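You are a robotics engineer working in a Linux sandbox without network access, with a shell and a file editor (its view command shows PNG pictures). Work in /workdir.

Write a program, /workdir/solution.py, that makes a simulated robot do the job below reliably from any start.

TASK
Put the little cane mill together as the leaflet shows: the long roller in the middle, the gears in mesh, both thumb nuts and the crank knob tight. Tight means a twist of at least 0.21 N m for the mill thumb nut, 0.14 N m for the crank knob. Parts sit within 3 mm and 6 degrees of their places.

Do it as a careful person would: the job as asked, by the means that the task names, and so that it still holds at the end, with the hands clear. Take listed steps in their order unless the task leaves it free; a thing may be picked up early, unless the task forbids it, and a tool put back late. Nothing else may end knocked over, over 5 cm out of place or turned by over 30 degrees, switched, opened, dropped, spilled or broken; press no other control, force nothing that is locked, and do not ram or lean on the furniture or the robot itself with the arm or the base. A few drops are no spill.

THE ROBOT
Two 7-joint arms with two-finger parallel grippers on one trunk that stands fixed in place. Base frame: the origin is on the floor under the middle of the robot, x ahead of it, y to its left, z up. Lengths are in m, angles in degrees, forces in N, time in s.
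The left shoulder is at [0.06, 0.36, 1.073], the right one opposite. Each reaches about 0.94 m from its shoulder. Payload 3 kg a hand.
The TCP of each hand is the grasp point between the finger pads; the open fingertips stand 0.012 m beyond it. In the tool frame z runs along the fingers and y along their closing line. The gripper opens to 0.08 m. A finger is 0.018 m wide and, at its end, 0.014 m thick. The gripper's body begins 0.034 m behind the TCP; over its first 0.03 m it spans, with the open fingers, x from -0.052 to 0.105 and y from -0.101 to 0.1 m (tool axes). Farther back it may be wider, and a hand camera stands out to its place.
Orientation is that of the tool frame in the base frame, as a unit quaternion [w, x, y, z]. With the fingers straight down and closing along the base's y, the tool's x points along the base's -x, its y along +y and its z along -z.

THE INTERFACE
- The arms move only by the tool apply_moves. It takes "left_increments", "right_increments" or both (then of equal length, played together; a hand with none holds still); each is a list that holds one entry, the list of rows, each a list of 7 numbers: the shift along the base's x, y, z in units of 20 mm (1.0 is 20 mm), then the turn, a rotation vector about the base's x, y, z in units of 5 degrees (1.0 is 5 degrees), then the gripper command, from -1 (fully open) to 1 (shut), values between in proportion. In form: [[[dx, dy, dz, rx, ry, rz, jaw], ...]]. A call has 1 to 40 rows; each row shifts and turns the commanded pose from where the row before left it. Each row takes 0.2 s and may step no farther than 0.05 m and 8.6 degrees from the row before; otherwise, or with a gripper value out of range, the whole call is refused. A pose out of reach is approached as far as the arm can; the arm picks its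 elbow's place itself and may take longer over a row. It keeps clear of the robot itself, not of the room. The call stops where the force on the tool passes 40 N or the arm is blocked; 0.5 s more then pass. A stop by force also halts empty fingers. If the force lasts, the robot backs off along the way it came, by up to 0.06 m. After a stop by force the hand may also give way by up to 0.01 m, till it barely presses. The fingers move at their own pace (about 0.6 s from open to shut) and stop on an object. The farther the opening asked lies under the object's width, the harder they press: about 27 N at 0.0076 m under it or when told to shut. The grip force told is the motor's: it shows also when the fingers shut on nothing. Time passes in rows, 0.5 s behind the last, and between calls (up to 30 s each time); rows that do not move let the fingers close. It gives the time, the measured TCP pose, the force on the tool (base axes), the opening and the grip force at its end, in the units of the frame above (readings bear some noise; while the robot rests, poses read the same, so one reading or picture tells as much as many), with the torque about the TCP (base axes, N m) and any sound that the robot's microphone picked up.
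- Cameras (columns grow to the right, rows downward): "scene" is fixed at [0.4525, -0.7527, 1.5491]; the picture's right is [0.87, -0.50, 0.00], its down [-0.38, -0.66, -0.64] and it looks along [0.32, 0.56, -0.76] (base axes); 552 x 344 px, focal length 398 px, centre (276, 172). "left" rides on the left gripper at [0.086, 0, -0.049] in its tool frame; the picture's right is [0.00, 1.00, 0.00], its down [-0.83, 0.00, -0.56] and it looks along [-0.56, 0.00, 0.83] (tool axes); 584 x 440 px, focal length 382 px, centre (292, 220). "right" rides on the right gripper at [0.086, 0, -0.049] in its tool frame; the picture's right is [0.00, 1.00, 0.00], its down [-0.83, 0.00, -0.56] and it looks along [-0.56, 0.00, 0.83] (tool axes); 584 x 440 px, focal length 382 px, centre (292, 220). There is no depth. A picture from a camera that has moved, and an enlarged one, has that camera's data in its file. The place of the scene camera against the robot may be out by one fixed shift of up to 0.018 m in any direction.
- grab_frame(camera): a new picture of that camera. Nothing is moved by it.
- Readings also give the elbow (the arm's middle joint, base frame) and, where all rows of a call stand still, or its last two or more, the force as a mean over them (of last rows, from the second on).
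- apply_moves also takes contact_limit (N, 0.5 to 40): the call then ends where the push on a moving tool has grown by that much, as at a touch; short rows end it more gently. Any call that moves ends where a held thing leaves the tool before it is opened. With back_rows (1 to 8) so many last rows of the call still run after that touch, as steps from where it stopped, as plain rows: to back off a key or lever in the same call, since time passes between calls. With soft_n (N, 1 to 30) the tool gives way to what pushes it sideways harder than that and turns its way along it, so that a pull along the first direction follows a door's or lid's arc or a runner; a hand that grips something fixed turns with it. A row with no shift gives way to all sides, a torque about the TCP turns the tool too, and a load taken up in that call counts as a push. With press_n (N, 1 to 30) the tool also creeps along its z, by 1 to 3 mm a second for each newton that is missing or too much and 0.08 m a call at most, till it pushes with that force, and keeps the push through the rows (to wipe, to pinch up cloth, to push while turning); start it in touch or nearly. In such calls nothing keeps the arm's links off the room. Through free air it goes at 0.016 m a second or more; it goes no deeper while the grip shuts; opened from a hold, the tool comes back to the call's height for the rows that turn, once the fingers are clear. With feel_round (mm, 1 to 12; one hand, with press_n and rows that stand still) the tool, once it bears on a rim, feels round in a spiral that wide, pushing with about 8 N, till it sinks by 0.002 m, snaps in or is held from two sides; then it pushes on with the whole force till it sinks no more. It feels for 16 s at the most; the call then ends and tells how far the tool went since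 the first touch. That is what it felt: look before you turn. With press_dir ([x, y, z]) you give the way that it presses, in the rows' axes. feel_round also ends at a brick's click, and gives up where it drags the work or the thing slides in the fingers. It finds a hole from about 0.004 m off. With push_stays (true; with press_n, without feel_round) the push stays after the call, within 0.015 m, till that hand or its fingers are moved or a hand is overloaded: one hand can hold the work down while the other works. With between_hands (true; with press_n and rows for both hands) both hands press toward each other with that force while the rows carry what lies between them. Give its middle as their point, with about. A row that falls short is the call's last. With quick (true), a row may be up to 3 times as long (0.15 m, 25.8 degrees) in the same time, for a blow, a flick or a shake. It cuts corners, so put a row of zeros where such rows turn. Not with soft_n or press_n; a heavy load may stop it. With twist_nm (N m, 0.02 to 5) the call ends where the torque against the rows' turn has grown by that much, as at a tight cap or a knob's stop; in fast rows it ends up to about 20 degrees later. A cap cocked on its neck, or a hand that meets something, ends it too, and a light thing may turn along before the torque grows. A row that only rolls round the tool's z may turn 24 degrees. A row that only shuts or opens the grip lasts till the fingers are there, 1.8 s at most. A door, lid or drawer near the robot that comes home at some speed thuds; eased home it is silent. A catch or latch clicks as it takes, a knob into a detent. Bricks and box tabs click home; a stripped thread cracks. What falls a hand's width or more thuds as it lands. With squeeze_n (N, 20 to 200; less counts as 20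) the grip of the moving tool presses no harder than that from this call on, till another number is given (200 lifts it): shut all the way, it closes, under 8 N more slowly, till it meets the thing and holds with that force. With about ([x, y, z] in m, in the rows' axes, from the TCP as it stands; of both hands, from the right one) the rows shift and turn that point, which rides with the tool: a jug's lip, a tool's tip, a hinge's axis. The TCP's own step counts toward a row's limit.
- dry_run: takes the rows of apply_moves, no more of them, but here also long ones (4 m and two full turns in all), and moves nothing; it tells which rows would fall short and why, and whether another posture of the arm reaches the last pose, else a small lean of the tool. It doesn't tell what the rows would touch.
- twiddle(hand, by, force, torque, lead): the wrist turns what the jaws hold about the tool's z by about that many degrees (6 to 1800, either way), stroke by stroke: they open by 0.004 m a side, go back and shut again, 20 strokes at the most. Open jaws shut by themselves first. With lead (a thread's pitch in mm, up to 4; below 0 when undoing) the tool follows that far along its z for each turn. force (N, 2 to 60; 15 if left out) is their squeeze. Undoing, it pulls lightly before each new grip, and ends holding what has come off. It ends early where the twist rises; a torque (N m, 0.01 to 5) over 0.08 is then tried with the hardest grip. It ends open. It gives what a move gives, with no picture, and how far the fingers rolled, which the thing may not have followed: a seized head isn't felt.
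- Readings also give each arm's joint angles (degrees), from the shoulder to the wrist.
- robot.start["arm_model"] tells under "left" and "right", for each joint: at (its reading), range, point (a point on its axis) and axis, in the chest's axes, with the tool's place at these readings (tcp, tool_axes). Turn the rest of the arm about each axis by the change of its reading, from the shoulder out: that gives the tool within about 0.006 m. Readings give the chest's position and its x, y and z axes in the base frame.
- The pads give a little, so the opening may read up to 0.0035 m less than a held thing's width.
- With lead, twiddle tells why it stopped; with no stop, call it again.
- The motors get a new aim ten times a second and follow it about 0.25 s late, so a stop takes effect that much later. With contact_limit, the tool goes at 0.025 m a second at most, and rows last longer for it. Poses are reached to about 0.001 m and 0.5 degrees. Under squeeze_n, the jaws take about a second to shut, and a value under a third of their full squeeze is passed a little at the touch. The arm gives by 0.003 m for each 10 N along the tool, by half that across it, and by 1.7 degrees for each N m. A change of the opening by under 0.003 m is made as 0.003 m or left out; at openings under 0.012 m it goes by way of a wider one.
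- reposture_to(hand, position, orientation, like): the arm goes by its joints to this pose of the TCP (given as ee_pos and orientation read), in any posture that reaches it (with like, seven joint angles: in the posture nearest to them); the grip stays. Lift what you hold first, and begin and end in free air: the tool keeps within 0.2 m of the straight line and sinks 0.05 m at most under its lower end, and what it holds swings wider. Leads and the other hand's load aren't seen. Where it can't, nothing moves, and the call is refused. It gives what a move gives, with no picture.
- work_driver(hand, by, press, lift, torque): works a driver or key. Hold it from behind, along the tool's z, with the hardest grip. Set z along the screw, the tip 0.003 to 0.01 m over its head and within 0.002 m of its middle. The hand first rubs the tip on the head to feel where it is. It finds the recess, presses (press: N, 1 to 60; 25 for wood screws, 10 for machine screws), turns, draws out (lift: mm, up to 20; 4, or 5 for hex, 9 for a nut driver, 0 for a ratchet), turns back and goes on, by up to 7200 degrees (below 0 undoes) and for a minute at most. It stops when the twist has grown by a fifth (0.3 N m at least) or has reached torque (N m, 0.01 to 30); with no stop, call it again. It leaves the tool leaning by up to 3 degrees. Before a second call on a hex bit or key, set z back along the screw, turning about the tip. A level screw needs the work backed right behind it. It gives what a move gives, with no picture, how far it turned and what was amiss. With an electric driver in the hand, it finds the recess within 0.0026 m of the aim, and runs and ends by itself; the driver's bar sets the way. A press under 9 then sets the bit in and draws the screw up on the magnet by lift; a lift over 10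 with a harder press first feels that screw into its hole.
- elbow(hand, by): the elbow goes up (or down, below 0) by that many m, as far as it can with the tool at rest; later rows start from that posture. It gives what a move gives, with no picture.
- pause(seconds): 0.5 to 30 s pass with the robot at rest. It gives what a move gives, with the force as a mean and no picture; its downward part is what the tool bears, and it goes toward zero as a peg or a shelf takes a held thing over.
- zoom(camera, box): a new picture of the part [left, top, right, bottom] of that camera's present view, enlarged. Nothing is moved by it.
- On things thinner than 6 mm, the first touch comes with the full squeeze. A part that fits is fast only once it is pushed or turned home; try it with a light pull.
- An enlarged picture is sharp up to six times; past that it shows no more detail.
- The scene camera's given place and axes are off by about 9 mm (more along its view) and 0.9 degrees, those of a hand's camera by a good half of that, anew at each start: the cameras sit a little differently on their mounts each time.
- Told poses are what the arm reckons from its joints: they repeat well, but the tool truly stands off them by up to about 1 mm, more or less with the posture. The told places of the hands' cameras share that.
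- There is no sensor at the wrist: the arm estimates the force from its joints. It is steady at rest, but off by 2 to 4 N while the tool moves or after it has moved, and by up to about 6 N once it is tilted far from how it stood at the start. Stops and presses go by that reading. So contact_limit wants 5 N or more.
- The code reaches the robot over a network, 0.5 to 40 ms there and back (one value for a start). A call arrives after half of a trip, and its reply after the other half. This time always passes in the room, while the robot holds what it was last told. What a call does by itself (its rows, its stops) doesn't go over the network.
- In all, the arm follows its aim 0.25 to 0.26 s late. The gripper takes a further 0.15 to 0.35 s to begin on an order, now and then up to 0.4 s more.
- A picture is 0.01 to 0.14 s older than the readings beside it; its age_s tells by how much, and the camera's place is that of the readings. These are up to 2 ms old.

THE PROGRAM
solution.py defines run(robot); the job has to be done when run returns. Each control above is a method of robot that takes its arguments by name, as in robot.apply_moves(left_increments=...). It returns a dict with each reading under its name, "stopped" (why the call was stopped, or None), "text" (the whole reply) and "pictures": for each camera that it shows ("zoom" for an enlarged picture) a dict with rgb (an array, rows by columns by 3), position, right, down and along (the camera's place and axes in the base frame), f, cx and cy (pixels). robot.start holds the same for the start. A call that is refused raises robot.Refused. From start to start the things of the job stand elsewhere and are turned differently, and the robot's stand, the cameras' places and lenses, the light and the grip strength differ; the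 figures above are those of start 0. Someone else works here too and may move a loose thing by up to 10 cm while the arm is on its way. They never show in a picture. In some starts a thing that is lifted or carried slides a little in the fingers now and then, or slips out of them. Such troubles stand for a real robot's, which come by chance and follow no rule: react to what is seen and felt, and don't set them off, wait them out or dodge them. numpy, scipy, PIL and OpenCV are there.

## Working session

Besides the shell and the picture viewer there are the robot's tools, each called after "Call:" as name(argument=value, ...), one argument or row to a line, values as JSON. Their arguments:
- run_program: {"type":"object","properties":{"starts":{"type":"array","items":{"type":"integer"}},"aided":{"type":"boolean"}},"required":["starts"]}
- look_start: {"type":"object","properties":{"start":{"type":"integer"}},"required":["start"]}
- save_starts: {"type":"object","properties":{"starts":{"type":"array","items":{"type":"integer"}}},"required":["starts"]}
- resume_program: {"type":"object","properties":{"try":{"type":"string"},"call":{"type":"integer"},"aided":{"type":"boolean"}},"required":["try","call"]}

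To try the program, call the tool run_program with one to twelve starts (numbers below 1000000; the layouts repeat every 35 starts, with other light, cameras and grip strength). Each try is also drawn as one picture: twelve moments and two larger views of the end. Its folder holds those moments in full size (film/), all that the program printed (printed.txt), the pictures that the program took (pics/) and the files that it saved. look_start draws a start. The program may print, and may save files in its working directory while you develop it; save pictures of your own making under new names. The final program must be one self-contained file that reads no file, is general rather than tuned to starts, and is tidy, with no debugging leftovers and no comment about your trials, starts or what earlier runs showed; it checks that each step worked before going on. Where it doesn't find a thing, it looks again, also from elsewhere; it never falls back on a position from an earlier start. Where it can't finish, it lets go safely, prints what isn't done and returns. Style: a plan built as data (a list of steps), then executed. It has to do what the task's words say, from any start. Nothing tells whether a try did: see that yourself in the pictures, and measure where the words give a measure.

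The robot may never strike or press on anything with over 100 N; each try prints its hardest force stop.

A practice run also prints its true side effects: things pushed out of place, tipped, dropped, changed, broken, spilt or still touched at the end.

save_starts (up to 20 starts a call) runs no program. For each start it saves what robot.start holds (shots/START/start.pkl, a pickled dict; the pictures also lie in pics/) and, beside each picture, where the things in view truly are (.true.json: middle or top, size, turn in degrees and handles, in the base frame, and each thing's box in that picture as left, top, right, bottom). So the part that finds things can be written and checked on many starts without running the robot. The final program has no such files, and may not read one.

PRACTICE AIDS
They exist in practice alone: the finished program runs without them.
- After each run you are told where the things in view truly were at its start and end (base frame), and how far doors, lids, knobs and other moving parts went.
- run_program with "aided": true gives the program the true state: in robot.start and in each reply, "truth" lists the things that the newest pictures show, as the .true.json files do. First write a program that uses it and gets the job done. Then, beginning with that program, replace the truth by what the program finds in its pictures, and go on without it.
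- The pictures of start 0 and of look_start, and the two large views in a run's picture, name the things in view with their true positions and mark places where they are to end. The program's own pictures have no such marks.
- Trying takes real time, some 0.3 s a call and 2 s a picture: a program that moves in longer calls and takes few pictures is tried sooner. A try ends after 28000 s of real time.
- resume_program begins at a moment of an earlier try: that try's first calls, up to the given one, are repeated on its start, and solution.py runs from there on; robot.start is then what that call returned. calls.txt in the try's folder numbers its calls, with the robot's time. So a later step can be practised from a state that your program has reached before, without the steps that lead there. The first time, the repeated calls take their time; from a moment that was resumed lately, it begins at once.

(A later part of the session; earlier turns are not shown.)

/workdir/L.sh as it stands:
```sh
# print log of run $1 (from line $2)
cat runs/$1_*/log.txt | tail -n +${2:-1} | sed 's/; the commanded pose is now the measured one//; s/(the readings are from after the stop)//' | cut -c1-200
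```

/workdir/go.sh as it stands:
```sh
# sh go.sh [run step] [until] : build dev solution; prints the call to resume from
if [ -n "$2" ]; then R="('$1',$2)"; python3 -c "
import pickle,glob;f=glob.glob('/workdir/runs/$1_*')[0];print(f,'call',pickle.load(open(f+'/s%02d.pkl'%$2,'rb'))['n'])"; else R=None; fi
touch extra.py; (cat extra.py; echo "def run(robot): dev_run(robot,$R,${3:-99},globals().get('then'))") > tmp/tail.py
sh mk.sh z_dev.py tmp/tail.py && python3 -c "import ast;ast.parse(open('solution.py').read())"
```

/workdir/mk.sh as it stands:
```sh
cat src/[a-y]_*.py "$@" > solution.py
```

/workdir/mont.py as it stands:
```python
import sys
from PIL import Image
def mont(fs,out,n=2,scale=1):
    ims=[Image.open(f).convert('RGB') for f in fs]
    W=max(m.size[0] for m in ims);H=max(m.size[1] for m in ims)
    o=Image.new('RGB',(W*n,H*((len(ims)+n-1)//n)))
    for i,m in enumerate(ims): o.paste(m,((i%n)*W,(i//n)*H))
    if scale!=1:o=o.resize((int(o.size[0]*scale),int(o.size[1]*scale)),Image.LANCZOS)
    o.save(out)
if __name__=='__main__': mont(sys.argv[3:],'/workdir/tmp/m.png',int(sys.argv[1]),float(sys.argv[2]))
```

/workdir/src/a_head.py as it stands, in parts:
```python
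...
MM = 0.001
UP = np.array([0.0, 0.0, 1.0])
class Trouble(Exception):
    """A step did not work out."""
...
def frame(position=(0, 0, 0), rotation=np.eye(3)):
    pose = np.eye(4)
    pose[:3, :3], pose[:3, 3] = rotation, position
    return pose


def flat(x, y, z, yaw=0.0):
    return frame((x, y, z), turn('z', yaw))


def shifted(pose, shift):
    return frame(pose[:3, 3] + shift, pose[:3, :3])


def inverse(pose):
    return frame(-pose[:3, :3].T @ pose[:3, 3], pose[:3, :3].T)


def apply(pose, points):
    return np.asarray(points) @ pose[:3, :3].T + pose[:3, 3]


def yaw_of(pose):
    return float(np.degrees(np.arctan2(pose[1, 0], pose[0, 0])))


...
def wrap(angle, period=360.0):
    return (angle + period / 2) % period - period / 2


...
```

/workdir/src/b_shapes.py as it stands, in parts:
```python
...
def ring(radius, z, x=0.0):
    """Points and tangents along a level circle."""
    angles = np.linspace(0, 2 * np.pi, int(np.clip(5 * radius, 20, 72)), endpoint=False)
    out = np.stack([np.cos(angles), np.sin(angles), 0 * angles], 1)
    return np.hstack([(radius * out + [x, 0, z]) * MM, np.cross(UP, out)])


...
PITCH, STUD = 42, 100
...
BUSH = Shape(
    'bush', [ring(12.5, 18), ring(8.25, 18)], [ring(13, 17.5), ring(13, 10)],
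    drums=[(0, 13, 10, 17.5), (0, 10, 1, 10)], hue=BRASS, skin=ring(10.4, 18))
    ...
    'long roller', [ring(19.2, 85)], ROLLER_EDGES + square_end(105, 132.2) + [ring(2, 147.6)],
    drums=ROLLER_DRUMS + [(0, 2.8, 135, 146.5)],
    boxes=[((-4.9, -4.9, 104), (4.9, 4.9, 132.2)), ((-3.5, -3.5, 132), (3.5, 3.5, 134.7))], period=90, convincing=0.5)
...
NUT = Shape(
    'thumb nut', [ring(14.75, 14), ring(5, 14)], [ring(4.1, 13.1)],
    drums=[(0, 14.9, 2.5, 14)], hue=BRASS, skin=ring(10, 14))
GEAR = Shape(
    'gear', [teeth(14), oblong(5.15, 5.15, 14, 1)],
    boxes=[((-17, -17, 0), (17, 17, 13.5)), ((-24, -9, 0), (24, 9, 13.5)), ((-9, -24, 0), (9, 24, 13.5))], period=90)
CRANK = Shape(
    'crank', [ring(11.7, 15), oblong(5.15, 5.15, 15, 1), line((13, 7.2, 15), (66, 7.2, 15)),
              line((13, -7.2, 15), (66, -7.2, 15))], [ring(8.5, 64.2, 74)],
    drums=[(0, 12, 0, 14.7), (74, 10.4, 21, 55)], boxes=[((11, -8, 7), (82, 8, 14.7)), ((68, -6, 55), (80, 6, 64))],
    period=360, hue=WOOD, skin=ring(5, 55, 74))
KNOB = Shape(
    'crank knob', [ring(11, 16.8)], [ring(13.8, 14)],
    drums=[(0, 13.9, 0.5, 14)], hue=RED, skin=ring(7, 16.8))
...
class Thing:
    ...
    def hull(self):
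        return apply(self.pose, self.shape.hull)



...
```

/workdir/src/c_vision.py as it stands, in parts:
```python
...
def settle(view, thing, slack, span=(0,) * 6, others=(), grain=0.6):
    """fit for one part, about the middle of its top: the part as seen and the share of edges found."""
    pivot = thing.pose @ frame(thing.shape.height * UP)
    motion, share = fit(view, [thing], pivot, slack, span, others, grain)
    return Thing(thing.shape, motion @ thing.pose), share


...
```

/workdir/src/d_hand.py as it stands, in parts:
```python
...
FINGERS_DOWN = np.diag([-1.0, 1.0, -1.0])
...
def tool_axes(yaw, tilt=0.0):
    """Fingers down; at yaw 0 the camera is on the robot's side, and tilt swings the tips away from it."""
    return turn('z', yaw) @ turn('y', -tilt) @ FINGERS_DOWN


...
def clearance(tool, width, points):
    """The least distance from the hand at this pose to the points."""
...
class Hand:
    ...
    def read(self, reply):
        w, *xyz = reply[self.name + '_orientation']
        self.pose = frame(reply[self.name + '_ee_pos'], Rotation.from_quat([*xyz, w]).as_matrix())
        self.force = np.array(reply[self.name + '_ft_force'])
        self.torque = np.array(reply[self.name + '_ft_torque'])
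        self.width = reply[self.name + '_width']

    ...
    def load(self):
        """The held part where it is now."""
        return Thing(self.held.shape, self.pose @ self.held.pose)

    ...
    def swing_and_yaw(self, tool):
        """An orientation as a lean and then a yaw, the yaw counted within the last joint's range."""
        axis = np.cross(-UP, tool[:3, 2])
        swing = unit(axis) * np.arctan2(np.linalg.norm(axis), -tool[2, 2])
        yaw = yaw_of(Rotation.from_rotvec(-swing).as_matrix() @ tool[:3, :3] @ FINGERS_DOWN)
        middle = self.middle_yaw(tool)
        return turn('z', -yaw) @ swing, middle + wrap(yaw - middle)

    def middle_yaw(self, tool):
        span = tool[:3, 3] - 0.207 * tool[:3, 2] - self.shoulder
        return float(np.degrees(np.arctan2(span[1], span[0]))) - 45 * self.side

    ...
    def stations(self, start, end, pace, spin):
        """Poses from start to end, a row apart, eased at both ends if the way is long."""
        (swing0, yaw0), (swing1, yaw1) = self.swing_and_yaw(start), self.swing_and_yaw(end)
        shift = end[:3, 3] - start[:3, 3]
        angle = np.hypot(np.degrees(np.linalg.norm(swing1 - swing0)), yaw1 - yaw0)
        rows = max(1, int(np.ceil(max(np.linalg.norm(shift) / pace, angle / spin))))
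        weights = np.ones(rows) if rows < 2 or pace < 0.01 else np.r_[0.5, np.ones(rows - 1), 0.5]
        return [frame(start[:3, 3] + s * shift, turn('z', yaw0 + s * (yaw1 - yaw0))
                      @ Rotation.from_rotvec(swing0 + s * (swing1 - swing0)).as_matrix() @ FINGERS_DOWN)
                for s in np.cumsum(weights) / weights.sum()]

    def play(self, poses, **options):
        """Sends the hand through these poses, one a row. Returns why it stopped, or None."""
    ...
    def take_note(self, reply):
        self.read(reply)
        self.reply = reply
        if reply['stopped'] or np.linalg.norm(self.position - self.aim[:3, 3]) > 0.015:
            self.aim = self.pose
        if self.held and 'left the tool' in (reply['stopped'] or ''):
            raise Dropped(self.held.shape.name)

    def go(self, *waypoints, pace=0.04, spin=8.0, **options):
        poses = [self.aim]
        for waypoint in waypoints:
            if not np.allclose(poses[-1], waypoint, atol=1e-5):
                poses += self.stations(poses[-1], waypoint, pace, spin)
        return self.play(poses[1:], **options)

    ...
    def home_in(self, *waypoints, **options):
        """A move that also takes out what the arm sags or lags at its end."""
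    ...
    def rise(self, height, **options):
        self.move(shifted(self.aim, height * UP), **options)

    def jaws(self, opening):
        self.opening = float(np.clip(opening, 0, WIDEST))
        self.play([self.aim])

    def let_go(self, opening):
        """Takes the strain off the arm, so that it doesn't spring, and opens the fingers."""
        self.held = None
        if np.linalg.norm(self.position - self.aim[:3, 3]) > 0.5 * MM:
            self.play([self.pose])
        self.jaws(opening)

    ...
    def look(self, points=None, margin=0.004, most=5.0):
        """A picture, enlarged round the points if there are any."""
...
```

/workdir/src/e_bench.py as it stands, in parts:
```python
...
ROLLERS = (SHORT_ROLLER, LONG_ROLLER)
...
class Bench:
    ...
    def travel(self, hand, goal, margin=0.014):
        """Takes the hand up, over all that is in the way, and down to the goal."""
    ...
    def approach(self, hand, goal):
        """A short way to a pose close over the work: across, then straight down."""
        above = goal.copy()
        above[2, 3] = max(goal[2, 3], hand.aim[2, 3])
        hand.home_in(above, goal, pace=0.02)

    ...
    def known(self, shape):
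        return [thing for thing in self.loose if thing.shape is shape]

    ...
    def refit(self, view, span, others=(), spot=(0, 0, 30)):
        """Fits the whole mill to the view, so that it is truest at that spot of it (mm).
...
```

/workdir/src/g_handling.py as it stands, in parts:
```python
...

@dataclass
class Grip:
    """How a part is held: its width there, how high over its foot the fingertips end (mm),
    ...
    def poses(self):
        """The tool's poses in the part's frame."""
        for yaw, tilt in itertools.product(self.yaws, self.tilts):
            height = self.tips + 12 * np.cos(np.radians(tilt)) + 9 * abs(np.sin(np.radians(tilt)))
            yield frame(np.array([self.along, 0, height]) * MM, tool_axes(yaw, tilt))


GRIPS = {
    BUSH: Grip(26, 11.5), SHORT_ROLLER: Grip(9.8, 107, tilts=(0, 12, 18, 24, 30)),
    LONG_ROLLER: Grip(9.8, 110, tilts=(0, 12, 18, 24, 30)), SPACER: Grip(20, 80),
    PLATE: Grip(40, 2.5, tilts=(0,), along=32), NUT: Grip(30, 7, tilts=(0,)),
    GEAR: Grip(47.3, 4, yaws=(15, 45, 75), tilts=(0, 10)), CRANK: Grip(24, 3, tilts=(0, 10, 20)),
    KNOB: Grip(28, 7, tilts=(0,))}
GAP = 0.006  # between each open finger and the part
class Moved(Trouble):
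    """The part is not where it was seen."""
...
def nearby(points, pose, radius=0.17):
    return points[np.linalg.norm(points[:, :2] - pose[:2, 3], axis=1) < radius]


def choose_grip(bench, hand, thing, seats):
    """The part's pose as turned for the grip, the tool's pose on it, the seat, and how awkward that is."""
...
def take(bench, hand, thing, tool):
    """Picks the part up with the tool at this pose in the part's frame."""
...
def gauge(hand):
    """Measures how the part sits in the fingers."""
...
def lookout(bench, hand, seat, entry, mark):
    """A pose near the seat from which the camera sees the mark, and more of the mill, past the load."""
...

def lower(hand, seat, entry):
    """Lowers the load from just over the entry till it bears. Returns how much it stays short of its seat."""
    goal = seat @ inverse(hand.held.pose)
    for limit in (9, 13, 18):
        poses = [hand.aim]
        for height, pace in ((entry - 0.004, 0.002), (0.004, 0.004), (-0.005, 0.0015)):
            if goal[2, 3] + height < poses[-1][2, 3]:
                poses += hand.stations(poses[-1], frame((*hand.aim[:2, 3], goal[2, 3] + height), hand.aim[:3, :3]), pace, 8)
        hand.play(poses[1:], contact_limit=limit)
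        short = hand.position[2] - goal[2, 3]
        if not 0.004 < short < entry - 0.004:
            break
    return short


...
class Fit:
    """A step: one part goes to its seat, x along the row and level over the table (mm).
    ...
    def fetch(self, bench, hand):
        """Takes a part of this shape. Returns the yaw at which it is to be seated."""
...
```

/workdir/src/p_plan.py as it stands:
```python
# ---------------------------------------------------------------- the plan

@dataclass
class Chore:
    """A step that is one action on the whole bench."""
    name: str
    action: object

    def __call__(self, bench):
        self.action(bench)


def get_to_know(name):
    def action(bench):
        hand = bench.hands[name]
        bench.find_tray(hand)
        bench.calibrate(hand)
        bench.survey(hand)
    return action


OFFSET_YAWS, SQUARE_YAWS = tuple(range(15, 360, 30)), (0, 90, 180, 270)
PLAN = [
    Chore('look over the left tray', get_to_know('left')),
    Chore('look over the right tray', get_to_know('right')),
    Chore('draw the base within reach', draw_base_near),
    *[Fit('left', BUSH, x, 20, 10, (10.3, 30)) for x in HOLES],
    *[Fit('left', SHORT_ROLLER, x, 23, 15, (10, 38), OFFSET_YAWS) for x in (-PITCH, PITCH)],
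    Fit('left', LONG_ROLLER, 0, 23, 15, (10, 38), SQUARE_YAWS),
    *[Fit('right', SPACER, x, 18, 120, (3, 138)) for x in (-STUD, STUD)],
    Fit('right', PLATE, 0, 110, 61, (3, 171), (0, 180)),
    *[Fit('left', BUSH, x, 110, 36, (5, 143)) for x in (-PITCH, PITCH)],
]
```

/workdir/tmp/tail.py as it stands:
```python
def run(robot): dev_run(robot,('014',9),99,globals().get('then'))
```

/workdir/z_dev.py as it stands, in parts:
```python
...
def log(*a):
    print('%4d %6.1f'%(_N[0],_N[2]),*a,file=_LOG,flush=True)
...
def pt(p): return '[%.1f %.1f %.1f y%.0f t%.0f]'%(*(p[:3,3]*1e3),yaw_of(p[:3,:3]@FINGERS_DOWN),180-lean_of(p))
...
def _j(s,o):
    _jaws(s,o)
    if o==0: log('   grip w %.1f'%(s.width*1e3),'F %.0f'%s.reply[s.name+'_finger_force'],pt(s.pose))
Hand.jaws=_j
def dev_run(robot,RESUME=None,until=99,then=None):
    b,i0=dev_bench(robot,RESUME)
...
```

```bash
cd /workdir && sh L.sh 016
```

```text
 269    0.0 STEP 9 spacer at -100 mm, 18 mm up real 0
 275  351.3    fit take spacer 0.78 d [-2.5 -0.1  2.4] [-0.  -0.  -4.3] [868.9 -424.7 734.5 y-9.8 l0.0]
 280  356.4    grip w 19.5 F 27 [868.1 -424.8 829.3 y-10 t20]
 285  363.0    fit gauge spacer 0.85 d [ 0.1 -0.7  1. ] [ 0.4  0.3 -0. ] [669.1 -125.5 881.3 y-11.0 l0.4]
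 286  363.0    fit refit base 0.66 d [-0.  -2.4  4.9] [-0.4  0.1  1.3] [677.2 -49.6 731.6 y140.4 l0.5]
 291  376.2    lower short -0.3 dxy [0.3 0.1] dF [-0.1  3.4  7. ] [752.8 -113.4 843.1 y-9 t20]
 295  379.9    fit __call__ spacer 0.89 d [-0.   0.1 -0.3] [-0.1 -0.3 -0. ] [753.8 -114.2 749.4 y-9.6 l0.3]
 295  379.9 STEP 10 spacer at +100 mm, 18 mm up real 33
 300  386.8    fit take spacer 0.63 d [-3.4 -0.  -0.3] [-0. -0.  0.] [867.2 -484.6 731.8 y-16.1 l0.0]
 305  391.8    grip w 19.2 F 27 [867.1 -484.2 825.9 y-17 t20]
 310  399.7    fit gauge spacer 0.61 d [-1.  -0.1  0.8] [ 0.  -2.3 -0. ] [593.5 38.1 885.3 y20.4 l2.1]
 311  399.7    fit refit base 0.71 d [-0.6 -2.6 -2.2] [-0.2  0.6 -0.7] [679.1 -50.2 730.7 y139.7 l0.7]
 315  407.9    ! apply_moves {'contact_limit': 9} stopped in row 21 (right hand): the force on the tool changed by as much as 
 316  409.3    ! apply_moves {'contact_limit': 13} stopped in row 5 (right hand): the force on the tool changed by as much as  
 317  414.1    lower short -1.0 dxy [-1.9 -1.1] dF [-10.4  -7.1  11.5] [600.0 14.7 839.8 y20 t18]
 321  418.6    fit __call__ spacer 0.89 d [-2.5  0.2  1.7] [-0.1 -0.3  0. ] [599.5 14.5 749.2 y19.7 l0.3]
 321  418.6 STEP 11 top plate at +0 mm, 110 mm up real 71
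 326  425.9    fit take top plate 0.95 d [-0.1 -0.4  0.7] [-0. -0.  0.] [742.2 -377.3 743.6 y-90.9 l0.0]
 331  431.6    grip w 39.9 F 27 [741.6 -408.6 757.9 y-91 t0]
 336  437.9    fit gauge top plate 0.74 d [-1.4 -0.4 -0.2] [-0.5 -4.7 -0.1] [645.0 -88.0 912.8 y-40.1 l4.8]
 337  437.9    fit refit base 0.68 d [1.5 1.1 2.6] [-0.2  0.5 -0. ] [677.3 -50.0 732.2 y139.7 l0.5]
 339  446.1    ! apply_moves {'contact_limit': 9} stopped in row 27 (right hand): the force on the tool changed by as much as 
 339  446.1    lower short -0.5 dxy [0.5 0.1] dF [2.3 0.  1.5] [701.4 -70.4 856.1 y-40 t4]
 342  449.0    fit __call__ top plate 0.85 d [-0.3  0.1 -0.3] [ 0.2 -0.2  0.6] [675.7 -49.1 841.9 y-39.8 l0.3]
 342  449.0 STEP 12 bush at -42 mm, 110 mm up real 96
 347  461.4    fit take bush 0.96 d [ 0.3  0.8 -1.5] [ 0. -0.  0.] [735.4 290.9 733.4 y0.3 l0.0]
 352  466.4    grip w 24.6 F 27 [735.5 291.4 758.8 y1 t10]
 357  473.1    fit gauge bush 0.83 d [ 1.  -1.4 -0. ] [ 0.1 -0.1  0. ] [691.6 -97.5 894.0 y-40.1 l0.2]
 358  473.1    fit refit base 0.59 d [-0.   1.5 -3.4] [-0.2  0.1 -1.1] [675.9 -49.7 728.7 y138.6 l0.2]
 362  481.5    ! apply_moves {'contact_limit': 9} stopped in row 21 (left hand): the force on the tool changed by as much as  
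 362  481.5    lower short 0.4 dxy [-0.2 -0.6] dF [-0.4 -0.5  0.6] [707.2 -76.5 864.6 y-41 t10]
 365  484.4    fit __call__ bush 0.97 d [ 0.2 -0.4  0.3] [ 0.2 -0.2  0. ] [706.8 -78.2 839.1 y-41.4 l0.3]
 365  484.4 STEP 13 bush at +42 mm, 110 mm up real 125
 370  493.6    fit take bush 1.00 d [ 2.5  0.6 -4.1] [ 0.  -0.  -2.2] [710.0 167.6 733.3 y-37.2 l0.0]
 375  498.7    grip w 24.9 F 27 [709.1 167.7 758.4 y-37 t10]
 380  504.5    fit gauge bush 0.86 d [-0.3 -2.6  0.6] [ 2.2 -0.  -0.1] [611.2 -28.8 890.8 y-41.8 l2.3]
 381  504.5    fit refit base 0.70 d [-0.4  1.6 -0.4] [0.2 0.3 1. ] [675.3 -51.7 728.5 y139.5 l0.3]
 385  512.6    ! apply_moves {'contact_limit': 9} stopped in row 21 (left hand): the force on the tool changed by as much as  
 385  512.6    lower short 1.4 dxy [-0.5  0.1] dF [-0.4  0.1  0.9] [643.6 -21.6 864.0 y-40 t10]
 388  515.6    fit __call__ bush 0.99 d [-0.4 -0.   0.7] [ 0.2 -0.2 -0. ] [642.9 -23.5 839.0 y-40.5 l0.3]
 388  515.6 END real 157
```

```bash
cd /workdir && python3 - <<'EOF'
s=open('src/b_shapes.py').read()
s=s.replace("(0, 2.8, 135, 146.5)","(0, 2.8, 135, 147.3)")
open('src/b_shapes.py','w').write(s)
s=open('src/p_plan.py').read()
s=s.replace('''(5, 143)) for x in (-PITCH, PITCH)],
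''','''(5, 143)) for x in (-PITCH, PITCH)],
    Fit('left', BUSH, 0, 110, 61, (3, 171)),
''')
open('src/p_plan.py','w').write(s)
EOF
cat > extra.py <<'EOF'
def then(b):
    hand=b.hands['right']; st=Fit('right',NUT,-100,120,18,(3,138))
    yaw=st.fetch(b,hand); entry=.018
    mark=apply(b.base,ring(3,138.5,-100)[:,:3])
    b.travel(hand,lookout(b,hand,st.seat(b,yaw),entry,mark)); gauge(hand)
    b.refit(hand.look(),(4,4,3,0,0,1),[hand.load],(-100,0,138))
    seat=st.seat(b,yaw)
    b.approach(hand,shifted(seat@inverse(hand.held.pose),(entry+.006)*UP))
    lower(hand,seat,entry); log('goal z',(seat@inverse(hand.held.pose))[2,3]); hand.look()
    for by in (90,270,720):
        r=b.robot.twiddle(hand='right',by=by,lead=1.25,torque=.3); hand.held=None; hand.take_note(r); log(pt(hand.pose),hand.width,hand.force)
        if by==90: log(r['text'])
        hand.look(); b.robot.zoom(camera='scene',box=[180,110,300,200])
EOF
sh go.sh 016 14
```

```text
/workdir/runs/016_start14 call 388
```

Call:
resume_program(
  try="runs/016_start14",
  call=388,
)

```text
start 14: the program ran to its end; ended at 661 s after 53 calls; force stops 0; side effects: none; picture: runs/017_start14/film.png
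truly, at the start (base frame, m): cane mill base middle [0.828, -0.125, 0.799], turned 171.0 degrees; mill bush middle [0.797, 0.285, 0.743], turned -97.0 degrees; mill bush middle [0.737, 0.292, 0.743], turned -97.0 degrees; short mill roller middle [0.877, 0.276, 0.797], turned -97.0 degrees; mill gear middle [0.668, 0.3, 0.741], turned -97.0 degrees; mill bush middle [0.765, 0.229, 0.743], turned -141.0 degrees; mill bush middle [0.712, 0.169, 0.743], turned -128.0 degrees; long mill roller middle [0.857, 0.107, 0.81], turned -97.0 degrees; mill gear middle [0.658, 0.215, 0.741], turned -97.0 degrees; mill bush middle [0.765, 0.13, 0.743], turned -142.0 degrees; mill bush middle [0.718, 0.123, 0.743], turned -97.0 degrees; short mill roller middle [0.867, 0.191, 0.797], turned -97.0 degrees; mill gear middle [0.648, 0.131, 0.741], turned -97.0 degrees; mill spacer middle [0.868, -0.424, 0.78], turned -91.0 degrees; mill spacer middle [0.867, -0.484, 0.78], turned -91.0 degrees; mill top plate middle [0.742, -0.377, 0.747], turned -91.0 degrees
truly, at the end (base frame, m): cane mill base middle [0.682, -0.043, 0.799], turned 140.0 degrees; mill bush middle [0.677, -0.049, 0.759], turned -111.0 degrees; mill bush middle [0.709, -0.077, 0.849], turned -143.0 degrees; short mill roller middle [0.709, -0.077, 0.813], turned -116.0 degrees; mill gear middle [0.668, 0.3, 0.741], turned -97.0 degrees; mill bush middle [0.644, -0.022, 0.759], turned -150.0 degrees; mill bush middle [0.645, -0.022, 0.849], turned -132.0 degrees; long mill roller middle [0.677, -0.049, 0.826], turned -132.0 degrees; mill gear middle [0.658, 0.215, 0.741], turned -97.0 degrees; mill bush middle [0.709, -0.077, 0.759], turned -162.0 degrees; mill bush middle [0.677, -0.049, 0.849], turned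 -83.0 degrees; short mill roller middle [0.645, -0.022, 0.813], turned -116.0 degrees; mill gear middle [0.648, 0.131, 0.741], turned -97.0 degrees; mill spacer middle [0.753, -0.114, 0.794], turned -90.0 degrees; mill spacer middle [0.599, 0.015, 0.794], turned -55.0 degrees; mill top plate middle [0.677, -0.05, 0.845], turned -40.0 degrees
```

```bash
cd /workdir && cat runs/017*/log.txt | cut -c1-420
```

```text
 388    0.0 STEP 14 bush at +0 mm, 110 mm up real 132
 393  522.1    fit take bush 0.93 d [ 2.2  0.4 -0.5] [ 0. -0. -0.] [716.2 121.7 733.6 y-25.0 l0.0]
 398  527.0    grip w 24.3 F 27 [716.5 122.1 760.4 y-25 t30]
 402  531.9    fit gauge bush 0.73 d [-0.2 -0.2  0.5] [-0.5  0.7  0. ] [674.5 -51.6 914.6 y-10.4 l0.9]
 403  531.9    fit refit base 0.59 d [ 0.7 -0.9  0.3] [-0.4  0.2 -0.4] [676.4 -49.3 728.6 y139.1 l0.4]
 406  540.1    ! apply_moves {'contact_limit': 9} stopped in row 27 (left hand): the force on the tool changed by as much as  
 406  540.1    lower short 1.4 dxy [-0.1  0.1] dF [-0.7 -0.3  1.2] [675.5 -49.1 866.3 y-11 t31]
 409  543.2    fit __call__ bush 1.00 d [0.1 0.3 0.9] [ 0.4 -0.4 -0. ] [675.5 -49.4 839.5 y-10.9 l0.6]
 409  543.2 END real 152
 415  553.5    fit take thumb nut 0.92 d [ 0.4  0.2 -0.8] [ 0. -0.  0.] [657.8 -375.9 735.3 y3.5 l0.0]
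 420  558.4    grip w 29.1 F 27 [657.4 -376.2 754.1 y3 t0]
 424  563.6    fit gauge thumb nut 0.93 d [ 0.3 -0.7 -0.1] [ 0.2  0.  -0. ] [742.8 -92.1 881.2 y18.8 l0.7]
 425  563.6    fit refit base 0.68 d [-1.5 -2.6  2.5] [-0.3  0.   1. ] [677.4 -49.6 731.0 y140.1 l0.3]
 429  569.5    ! apply_moves {'contact_limit': 9} stopped in row 10 (right hand): the force on the tool changed by as much as 
 430  571.1    ! apply_moves {'contact_limit': 13} stopped in row 5 (right hand): the force on the tool changed by as much as  
 431  573.0    ! apply_moves {'contact_limit': 18} stopped in row 7 (right hand): the force on the tool changed by as much as  
 431  573.0    lower short 8.0 dxy [0.4 0.8] dF [-1.5  4.9  2.9] [753.2 -113.4 878.0 y20 t0]
 431  573.0 goal z 0.8700200370132146
 433  580.2    ! twiddle {'hand': 'right', 'by': 90, 'lead': 1.25, 'torque': 0.3}  t: 580.2
 433  580.2 [753.4 -113.7 877.0 y-70 t0] 0.0453 [-2.2 -0.1  1.2]
 433  580.2 t: 580.2
left_ee_pos: [0.4793, 0.4606, 1.0504]
left_orientation: [-0.002, -0.001, 1.0, 0.003]
left_ft_force: [0.3, 0.9, 0.8]
left_mean force: [0.01, 0.89, 0.92]
left_ft_torque: [-0.16, -0.06, -0.15]
left_width: 0.0333
left_finger_force: 0.1
left_joint angles: [20.3, -22.0, -32.0, 141.5, -14.1, 58.4, -2.3]
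left_elbow: [0.025, 0.4201, 1.3919]
right_ee_pos: [0.7534, -0.1137, 0.877]
right_orientation: [-0.003, 0.575, 0.818, 0.001]
right_ft_force: [-2.2, -0.1, 1.2]
right_mean force: [-2.14, 1.11, 2.26]
right_ft_torque: [-0.17, -0.29, 0.08]
right_width: 0.0453
right_finger_force: 0.0
right_joint angles: [30.9, 47.3, -15.5, 78.0, 13.9, 56.7, 82.7]
right_elbow: [0.3172, -0.232, 1.2289]
chest position: [0.0001, 0.0, 1.073]
chest axes: [[1.0, 0.0, 0.0], [0.0, 1.0, 0.0], [0.0, 0.0, 1.0]]
fingers rolled: 90.0
strokes: 2
 436  608.6    ! twiddle {'hand': 'right', 'by': 270, 'lead': 1.25, 'torque': 0.3}  t: 608.6
 436  608.6 [753.6 -113.4 877.3 y19 t1] 0.0462 [-1.5 -0.1  0. ]
 439  660.8    ! twiddle {'hand': 'right', 'by': 720, 'lead': 1.25, 'torque': 0.3}  t: 660.8
 439  660.8 [754.5 -113.2 876.4 y19 t1] 0.0447 [2.  2.  1.8]
```

```bash
cd /workdir && ls runs/017*/pics/*.png | tail -8; python3 mont.py 4 0.7 $(ls runs/017*/pics/*.png | tail -7) runs/017*/o0424* && echo ok
```

```text
runs/017_start14/pics/472_right.png
runs/017_start14/pics/479_right.png
runs/017_start14/pics/481_right.png
runs/017_start14/pics/482_zoom.png
runs/017_start14/pics/485_right.png
runs/017_start14/pics/486_zoom.png
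runs/017_start14/pics/489_right.png
runs/017_start14/pics/490_zoom.png
ok
```

View /workdir/tmp/m.png

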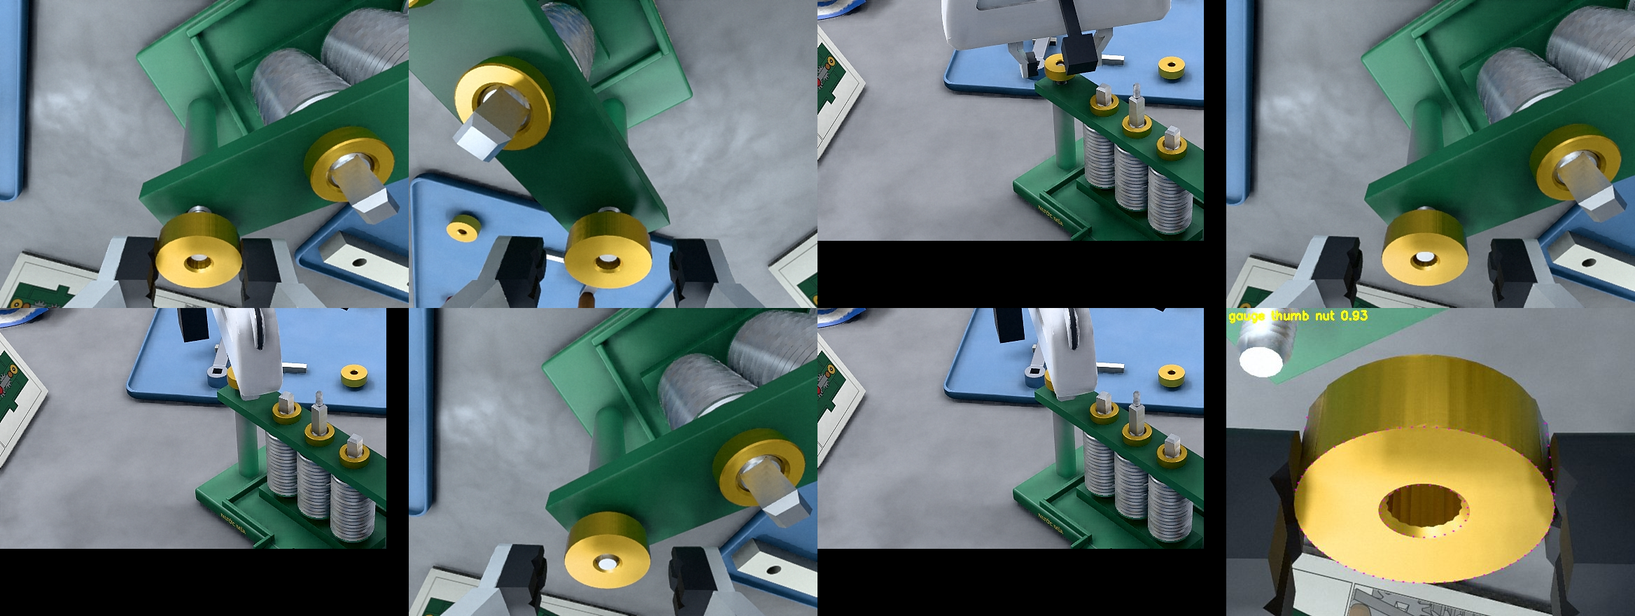

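```bash
cd /workdir && cat > solution.py <<'EOF'
import numpy as np
def run(robot):
    f=open('log.txt','w')
    def show(t,r,full=False):
        q=r['right_orientation']
        print(t,r['t'],np.round(np.array(r['right_ee_pos'])*1e3,1),'yaw %.1f'%(2*np.degrees(np.arctan2(-q[1],q[2]))),np.round(r['right_ft_force'],1),np.round(r['right_ft_torque'],3),r['right_width'],r['right_finger_force'],r['stopped'],file=f)
        if full: print('   ',[l for l in r['text'].split('\n') if not l.startswith(('left_','right_','chest','t:'))],[k for k in r if not k.startswith(('left_','right_','chest'))],file=f)
    show('down',robot.apply_moves(right_increments=[[[0,0,-.12,0,0,0,-.1]]]))
    r=robot.twiddle(hand='right',by=1800,lead=1.25,torque=.3);show('tw',r,1)
    robot.grab_frame(camera='right')
    if 'tight' not in r['text']:
        r=robot.twiddle(hand='right',by=720,lead=1.25,torque=.3);show('tw',r,1)
    robot.grab_frame(camera='right')
    show('shut',robot.apply_moves(right_increments=[[[0,0,0,0,0,0,1]]]))
    for k in range(10):
        show(k,robot.apply_moves(right_increments=[[[0,0,0,0,0,-.3,1]]]))
    robot.grab_frame(camera='right')
    show('open',robot.apply_moves(right_increments=[[[0,0,0,0,0,0,0]]]))
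EOF
```

```text
(no output)
```

Call:
resume_program(
  try="runs/017_start14",
  call=439,
)

```text
start 14: the program ran to its end; ended at 802 s after 18 calls; force stops 0; side effects: none; picture: runs/018_start14/film.png
truly, at the start (base frame, m): cane mill base middle [0.828, -0.125, 0.799], turned 171.0 degrees; mill bush middle [0.797, 0.285, 0.743], turned -97.0 degrees; mill bush middle [0.737, 0.292, 0.743], turned -97.0 degrees; short mill roller middle [0.877, 0.276, 0.797], turned -97.0 degrees; mill gear middle [0.668, 0.3, 0.741], turned -97.0 degrees; mill bush middle [0.765, 0.229, 0.743], turned -141.0 degrees; mill bush middle [0.712, 0.169, 0.743], turned -128.0 degrees; long mill roller middle [0.857, 0.107, 0.81], turned -97.0 degrees; mill gear middle [0.658, 0.215, 0.741], turned -97.0 degrees; mill bush middle [0.765, 0.13, 0.743], turned -142.0 degrees; mill bush middle [0.718, 0.123, 0.743], turned -97.0 degrees; short mill roller middle [0.867, 0.191, 0.797], turned -97.0 degrees; mill gear middle [0.648, 0.131, 0.741], turned -97.0 degrees; mill spacer middle [0.868, -0.424, 0.78], turned -91.0 degrees; mill spacer middle [0.867, -0.484, 0.78], turned -91.0 degrees; mill top plate middle [0.742, -0.377, 0.747], turned -91.0 degrees
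truly, at the end (base frame, m): cane mill base middle [0.682, -0.043, 0.799], turned 140.0 degrees; mill bush middle [0.709, -0.077, 0.849], turned -143.0 degrees; short mill roller middle [0.709, -0.077, 0.813], turned -116.0 degrees; mill gear middle [0.668, 0.3, 0.741], turned -97.0 degrees; mill bush middle [0.645, -0.022, 0.849], turned -132.0 degrees; long mill roller middle [0.677, -0.049, 0.826], turned -132.0 degrees; mill gear middle [0.658, 0.215, 0.741], turned -97.0 degrees; mill bush middle [0.677, -0.049, 0.849], turned -83.0 degrees; short mill roller middle [0.645, -0.022, 0.813], turned -116.0 degrees; mill gear middle [0.648, 0.131, 0.741], turned -97.0 degrees; mill spacer middle [0.753, -0.114, 0.794], turned -90.0 degrees; mill spacer middle [0.599, 0.015, 0.794], turned -55.0 degrees; mill top plate middle [0.677, -0.05, 0.845], turned -40.0 degrees; mill crank middle [0.81, -0.315, 0.766], turned -91.0 degrees; mill thumb nut middle [0.659, -0.29, 0.741], turned -91.0 degrees; mill thumb nut middle [0.753, -0.114, 0.857], turned -102.0 degrees
```

```bash
cd /workdir && cat runs/018*/log.txt | cut -c1-520
```

```text
down 661.5 [ 754.6 -113.   874. ] yaw 18.6 [-0.7  2.2  2.5] [-0.48 -0.02 -0.09] 0.0447 0.1 None
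tw 726.0 [ 753.5 -113.1  874. ] yaw -92.3 [-0.1  2.7  0.1] [-0.44  0.04  0.01] 0.0444 0.1 None
    ['fingers rolled: 1010.0', 'strokes: 7'] ['stopped', 'text', 't', 'fingers rolled', 'strokes', 'pictures']
tw 792.5 [ 754.9 -113.7  874.6] yaw -60.4 [-1.   2.8  2. ] [-0.48 -0.08  0.03] 0.0447 0.1 None
    ['fingers rolled: 720.0', 'strokes: 7'] ['stopped', 'text', 't', 'fingers rolled', 'strokes', 'pictures']
shut 793.7 [ 754.2 -114.1  874.6] yaw -60.3 [-4.5  0.2  4.7] [-0.34  0.05  0.1 ] 0.0285 26.4 None
0 794.4 [ 754.3 -114.3  874.6] yaw -61.2 [-1.6  0.6  3.3] [-0.43  0.05  0.42] 0.0285 26.9 None
1 795.1 [ 754.3 -114.6  874.7] yaw -62.8 [-5.3  0.   1.7] [-0.39 -0.25  0.33] 0.0285 27.0 None
2 795.9 [ 754.2 -114.3  874.8] yaw -64.4 [-4.2 -0.2  1.8] [-0.43 -0.09  0.21] 0.0288 27.2 None
3 796.6 [ 753.9 -113.9  874.8] yaw -66.0 [-4.5  0.9  3.5] [-0.36 -0.06  0.17] 0.0288 27.0 None
4 797.3 [ 753.8 -113.6  874.8] yaw -67.4 [-4.  -1.1  1. ] [-0.15 -0.17  0.21] 0.0288 27.7 None
5 798.1 [ 753.8 -113.6  874.7] yaw -69.0 [-2.8  0.6  2.9] [-0.42  0.    0.32] 0.0288 26.8 None
6 798.8 [ 753.4 -113.5  874.8] yaw -70.3 [-1.2  1.6  2.7] [-0.45  0.14  0.17] 0.0288 26.9 None
7 799.5 [ 753.4 -113.7  874.7] yaw -72.0 [-3.1  0.2  1.1] [-0.17 -0.23  0.21] 0.0288 27.3 None
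8 800.2 [ 753.7 -114.   874.8] yaw -73.4 [-4.8 -0.7  0.2] [-0.2  -0.16  0.17] 0.0288 27.2 None
9 801.1 [ 753.8 -114.4  874.9] yaw -75.2 [-5.2 -0.3 -0.6] [-0.17 -0.24  0.04] 0.0288 26.8 None
open 802.0 [ 754.9 -114.4  875.9] yaw -75.2 [ 0.3 -0.2  0.9] [-0.23 -0.04  0.08] 0.0399 0.1 None
```

```bash
cd /workdir && python3 - <<'EOF'
s=open('src/g_handling.py').read()
a=s.index("@dataclass\nclass Fit")
steps=s[a:]; s=s[:a].rstrip()+"\n\n\n"
s=s.replace('''def lower(hand, seat, entry):
    """Lowers the load from just over the entry till it bears. Returns how much it stays short of its seat."""
''','''def lower(hand, seat, entry, until=-0.005):
    """Lowers the load from just over the entry till it bears. Returns how much it stays short of its seat."""
''')
s=s.replace("            if goal[2, 3] + height < poses[-1][2, 3]:\n","            height = max(height, until)\n            if goal[2, 3] + height < poses[-1][2, 3] - 1e-4:\n")
s=s.replace("if not 0.004 < short < entry - 0.004:","if not max(until, 0) + 0.004 < short < entry - 0.004:")
s=s.replace("NUT: Grip(30, 7, tilts=(0,))","NUT: Grip(30, 3, tilts=(0,))")
open('src/g_handling.py','w').write(s)
open('src/h_steps.py','w').write('''# ---------------------------------------------------------------- the kinds of step

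@dataclass
class Fit:
    """One part goes to its seat, x along the row and level over the table (mm).

    entry is the height over the seat at which it first meets the mill, mark the radius and the level
    of what it meets there, and yaws the turns at which it may sit.
    """
    hand: str
    shape: Shape
    x: float
    level: float
    entry: float
    mark: tuple
    yaws: tuple = tuple(range(0, 360, 15))

    @property
    def name(self):
        return f'{self.shape.name} at {self.x:+} mm, {self.level} mm up'

    def seat(self, bench, yaw):
        return bench.base @ flat(self.x * MM, 0, self.level * MM, yaw)

    def fetch(self, bench, hand):
        """Takes a part of this shape. Returns the yaw at which it is to be seated."""
        seats = [self.seat(bench, yaw) for yaw in self.yaws]
        options = [(*choose_grip(bench, hand, thing, seats), thing) for thing in bench.known(self.shape)]
        if not options:
            raise Moved(f'no {self.shape.name} is to be seen')
        _, pose, tool, seat, thing = min(options, key=first)
        thing.pose = pose
        take(bench, hand, thing, tool)
        return yaw_of(inverse(bench.base) @ seat)

    def sight(self, bench, hand, yaw):
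        """Measures the part in the fingers and the mill from one place. Returns the seat."""
        mark = apply(bench.base, ring(self.mark[0], self.mark[1] + 0.5, self.x)[:, :3])
        bench.travel(hand, lookout(bench, hand, self.seat(bench, yaw), self.entry * MM, mark))
        gauge(hand)
        if bench.refit(hand.look(), (4, 4, 3, 0, 0, 1), [hand.load], (self.x, 0, self.mark[1])) < 0.5:
            raise Trouble('the mill is not where it was')
        return self.seat(bench, yaw)

    def insert(self, bench, hand, seat, yaw):
        if lower(hand, seat, self.entry * MM) > 0.004:
            raise Trouble(f'the {self.shape.name} does not go in')

    def release(self, bench, hand, seat):
        hand.let_go(hand.width + 1.5 * GAP)

    def __call__(self, bench):
        hand = bench.hands[self.hand]
        yaw = self.fetch(bench, hand)
        seat = self.sight(bench, hand, yaw)
        bench.approach(hand, shifted(seat @ inverse(hand.held.pose), (self.entry + 6) * MM * UP))
        self.insert(bench, hand, seat, yaw)
        self.release(bench, hand, seat)
        hand.rise(0.045, pace=0.015)
        thing = Thing(self.shape, self.seat(bench, yaw))
        seen, share = settle(hand.look(thing.hull), thing, (2, 2, 2, 1, 1, 3), (2, 2, 3, 0, 0, 0), bench.mill)
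        bench.fitted.append(Thing(self.shape, inverse(bench.base) @ thing.pose))


@dataclass
class FitOnSquare(Fit):
    """The part goes onto a roller's square as that stands, and is turned with it to its yaw at turn_at mm over the seat."""
    turn_at: float = 6

    def roller(self, bench):
        return next(part for part in bench.fitted if part.shape in ROLLERS and abs(part.pose[0, 3] - self.x * MM) < 0.01)

    def sight(self, bench, hand, yaw):
        seat, part = super().sight(bench, hand, yaw), self.roller(bench)
        roller = Thing(part.shape, bench.base @ part.pose)
        others = [hand.load] + [thing for thing in bench.mill if thing.shape not in ROLLERS]
        view = hand.look(roller.hull[roller.hull[:, 2] > seat[2, 3] - 0.005])
        seen, share = settle(view, roller, (0.7, 0.7, 0.7, 0, 0, 15), (1, 1, 0, 0, 0, 45), others, grain=0.3)
        if share < 0.4:
            raise Trouble("the roller's square is not to be seen")
        part.pose = flat(*part.pose[:3, 3], yaw_of(inverse(bench.base) @ seen.pose))
        return flat(*seen.pose[:2, 3], seat[2, 3], yaw_of(seat) + wrap(yaw_of(seen.pose) - yaw_of(seat), 90))

    def insert(self, bench, hand, seat, yaw):
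        if lower(hand, seat, self.entry * MM, self.turn_at * MM) > self.turn_at * MM + 0.003:
            raise Trouble(f'the {self.shape.name} does not go onto the square')
        wanted = flat(*seat[:3, 3], yaw_of(self.seat(bench, yaw)))
        hand.go(wanted @ inverse(seat) @ hand.aim, spin=3)
        self.roller(bench).pose = flat(*self.roller(bench).pose[:3, 3], yaw)
        super().insert(bench, hand, wanted, yaw)


@dataclass
class ScrewOn(Fit):
    """The part slides on to thread mm over its seat, is screwed down with that pitch, and is tightened (N m)."""
    thread: float = 8
    pitch: float = 1.25
    twist: float = 0.21

    def insert(self, bench, hand, seat, yaw):
        if lower(hand, shifted(seat, self.thread * MM * UP), (self.entry - self.thread) * MM) > 0.003:
            raise Trouble(f'the {self.shape.name} does not go onto the thread')

    def stroke_range(self, bench, hand, spot):
        """The widest run of yaws, from the highest, through which the hand turns freely there."""
        width, obstacles = GRIPS[self.shape].width * MM + 2 * GAP, nearby(bench.obstacles(), frame(spot))
        middle = hand.middle_yaw(frame(spot, FINGERS_DOWN))
        yaws = middle + np.arange(145, -146, -5)
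        free = [clearance(frame(spot, tool_axes(yaw)), width, obstacles[obstacles[:, 2] > spot[2] - 0.008]) > 0.003 for yaw in yaws]
        runs = [[yaw for yaw, _ in run] for is_free, run in itertools.groupby(zip(yaws, free), key=lambda pair: pair[1]) if is_free]
        run = max(runs, key=len)
        return run[0], run[-1]

    def release(self, bench, hand, seat):
        grip = GRIPS[self.shape]
        over = (grip.tips + 12) * MM
        axis = hand.load.pose[:3, 3]
        floor = axis[2] - self.thread * MM + over
        opening = grip.width * MM + 0.007
        spot = np.array([*axis[:2], axis[2] + over])
        for stroke in range(30):
            high, low = self.stroke_range(bench, hand, np.array([*spot[:2], max(spot[2] - 0.001, floor)]))
            hand.let_go(opening)
            hand.home_in(frame(spot, tool_axes(high)), spin=23)
            hand.jaws(0)
            spot[2] = max(spot[2] - (high - low) / 360 * self.pitch * MM, floor)
            t0 = hand.torque[2]
            stopped = hand.go(frame(spot, tool_axes(low)), spin=20, twist_nm=0.25)
            log('   stroke %.0f..%.0f'%(high, low), pt(hand.pose), np.round(hand.force,1), 'T %.2f %.2f'%(t0, hand.torque[2]))
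            if stopped and spot[2] < floor + 0.002:
                break
        for k in range(2):
            hand.let_go(opening)
            hand.home_in(frame(spot, tool_axes(high)), spin=23)
            hand.jaws(0)
            T = [hand.torque[2]]
            for step in range(1, 9):
                hand.go(frame(spot, tool_axes(high - 3 * step))); T.append(hand.torque[2])
            log('   tighten', np.round(T, 2), pt(hand.pose))
        hand.let_go(opening)
''')
s=open('src/d_hand.py').read()
s=s.replace('''        weights = np.ones(rows) if rows < 2 or pace < 0.01 else''','''        weights = np.ones(rows) if rows < 2 or pace < 0.01 else''')
open('src/d_hand.py','w').write(s)
s=open('src/p_plan.py').read()
s=s.replace('''    Fit('left', BUSH, 0, 110, 61, (3, 171)),
''','''    Fit('left', BUSH, 0, 110, 61, (3, 171)),
    *[ScrewOn('right', NUT, x, 120, 18, (3, 138), thread=8, pitch=1.25, twist=0.21) for x in (-STUD, STUD)],
    *[FitOnSquare('left', GEAR, x, 128, 18, (5, 146), OFFSET_YAWS) for x in (-PITCH, PITCH)],
    FitOnSquare('left', GEAR, 0, 128, 43, (5, 158), SQUARE_YAWS, turn_at=18),
    FitOnSquare('right', CRANK, 0, 142, 29, (5, 158), SQUARE_YAWS, turn_at=4),
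    ScrewOn('right', KNOB, 0, 157, 14, (3, 171), thread=6, pitch=1.0, twist=0.14),
''')
open('src/p_plan.py','w').write(s)
s=open('z_dev.py').read()
s=s.replace("if o==0: log(","if o==0 and not s.opening_log_off: log(").replace("Hand.jaws=_j","Hand.jaws=_j\nHand.opening_log_off=property(lambda s:any(f.name in('release','screw_down','tighten') for f in _tb.extract_stack()))")
open('z_dev.py','w').write(s)
EOF
: > extra.py; sh go.sh 017 15 21
```

```text
/workdir/runs/017_start14 call 409
```

```bash
cd /workdir && python3 - <<'EOF'
s=open('src/d_hand.py').read()
s=s.replace('''    def jaws(self''','''    def roll_to(self, yaw, spin=22, **options):
        """Turns the upright hand about its own axis, in the long rows that a pure roll may take."""
        angle = yaw - self.swing_and_yaw(self.aim)[1]
        shares = np.linspace(0, 1, 2 + int(abs(angle) / spin))[1:]
        return self.play([self.aim @ flat(0, 0, 0, -share * angle) for share in shares], **options)

    def jaws(self''')
open('src/d_hand.py','w').write(s)
s=open('src/h_steps.py').read()
s=s.replace("hand.home_in(frame(spot, tool_axes(high)), spin=23)","hand.roll_to(high)\n            hand.home_in(frame(spot, tool_axes(high)))")
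s=s.replace("hand.go(frame(spot, tool_axes(low)), spin=20, twist_nm=0.25)","hand.roll_to(low, twist_nm=0.25)")
open('src/h_steps.py','w').write(s)
EOF
sh go.sh 017 15 21
```

```text
/workdir/runs/017_start14 call 409
```

Call:
resume_program(
  try="runs/017_start14",
  call=409,
)

```text
start 14: the program ran to its end; ended at 1014 s after 368 calls; force stops 0; side effects: none; picture: runs/019_start14/film.png
truly, at the start (base frame, m): cane mill base middle [0.828, -0.125, 0.799], turned 171.0 degrees; mill bush middle [0.797, 0.285, 0.743], turned -97.0 degrees; mill bush middle [0.737, 0.292, 0.743], turned -97.0 degrees; short mill roller middle [0.877, 0.276, 0.797], turned -97.0 degrees; mill gear middle [0.668, 0.3, 0.741], turned -97.0 degrees; mill bush middle [0.765, 0.229, 0.743], turned -141.0 degrees; mill bush middle [0.712, 0.169, 0.743], turned -128.0 degrees; long mill roller middle [0.857, 0.107, 0.81], turned -97.0 degrees; mill gear middle [0.658, 0.215, 0.741], turned -97.0 degrees; mill bush middle [0.765, 0.13, 0.743], turned -142.0 degrees; mill bush middle [0.718, 0.123, 0.743], turned -97.0 degrees; short mill roller middle [0.867, 0.191, 0.797], turned -97.0 degrees; mill gear middle [0.648, 0.131, 0.741], turned -97.0 degrees; mill spacer middle [0.868, -0.424, 0.78], turned -91.0 degrees; mill spacer middle [0.867, -0.484, 0.78], turned -91.0 degrees; mill top plate middle [0.742, -0.377, 0.747], turned -91.0 degrees
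truly, at the end (base frame, m): cane mill base middle [0.682, -0.043, 0.799], turned 140.0 degrees; mill bush middle [0.71, -0.077, 0.849], turned -145.0 degrees; short mill roller middle [0.709, -0.077, 0.813], turned -116.0 degrees; mill gear middle [0.645, -0.023, 0.865], turned -145.0 degrees; mill bush middle [0.645, -0.023, 0.849], turned -131.0 degrees; long mill roller middle [0.677, -0.049, 0.826], turned -131.0 degrees; mill gear middle [0.71, -0.077, 0.865], turned -116.0 degrees; mill bush middle [0.677, -0.049, 0.849], turned -84.0 degrees; short mill roller middle [0.645, -0.023, 0.813], turned -140.0 degrees; mill gear middle [0.677, -0.05, 0.865], turned -131.0 degrees; mill spacer middle [0.753, -0.114, 0.794], turned -90.0 degrees; mill spacer middle [0.599, 0.015, 0.794], turned -55.0 degrees; mill top plate middle [0.677, -0.05, 0.845], turned -40.0 degrees; mill crank middle [0.703, -0.02, 0.902], turned 49.0 degrees; mill thumb nut middle [0.599, 0.014, 0.857], turned -112.0 degrees; mill thumb nut middle [0.753, -0.113, 0.857], turned -10.0 degrees
```

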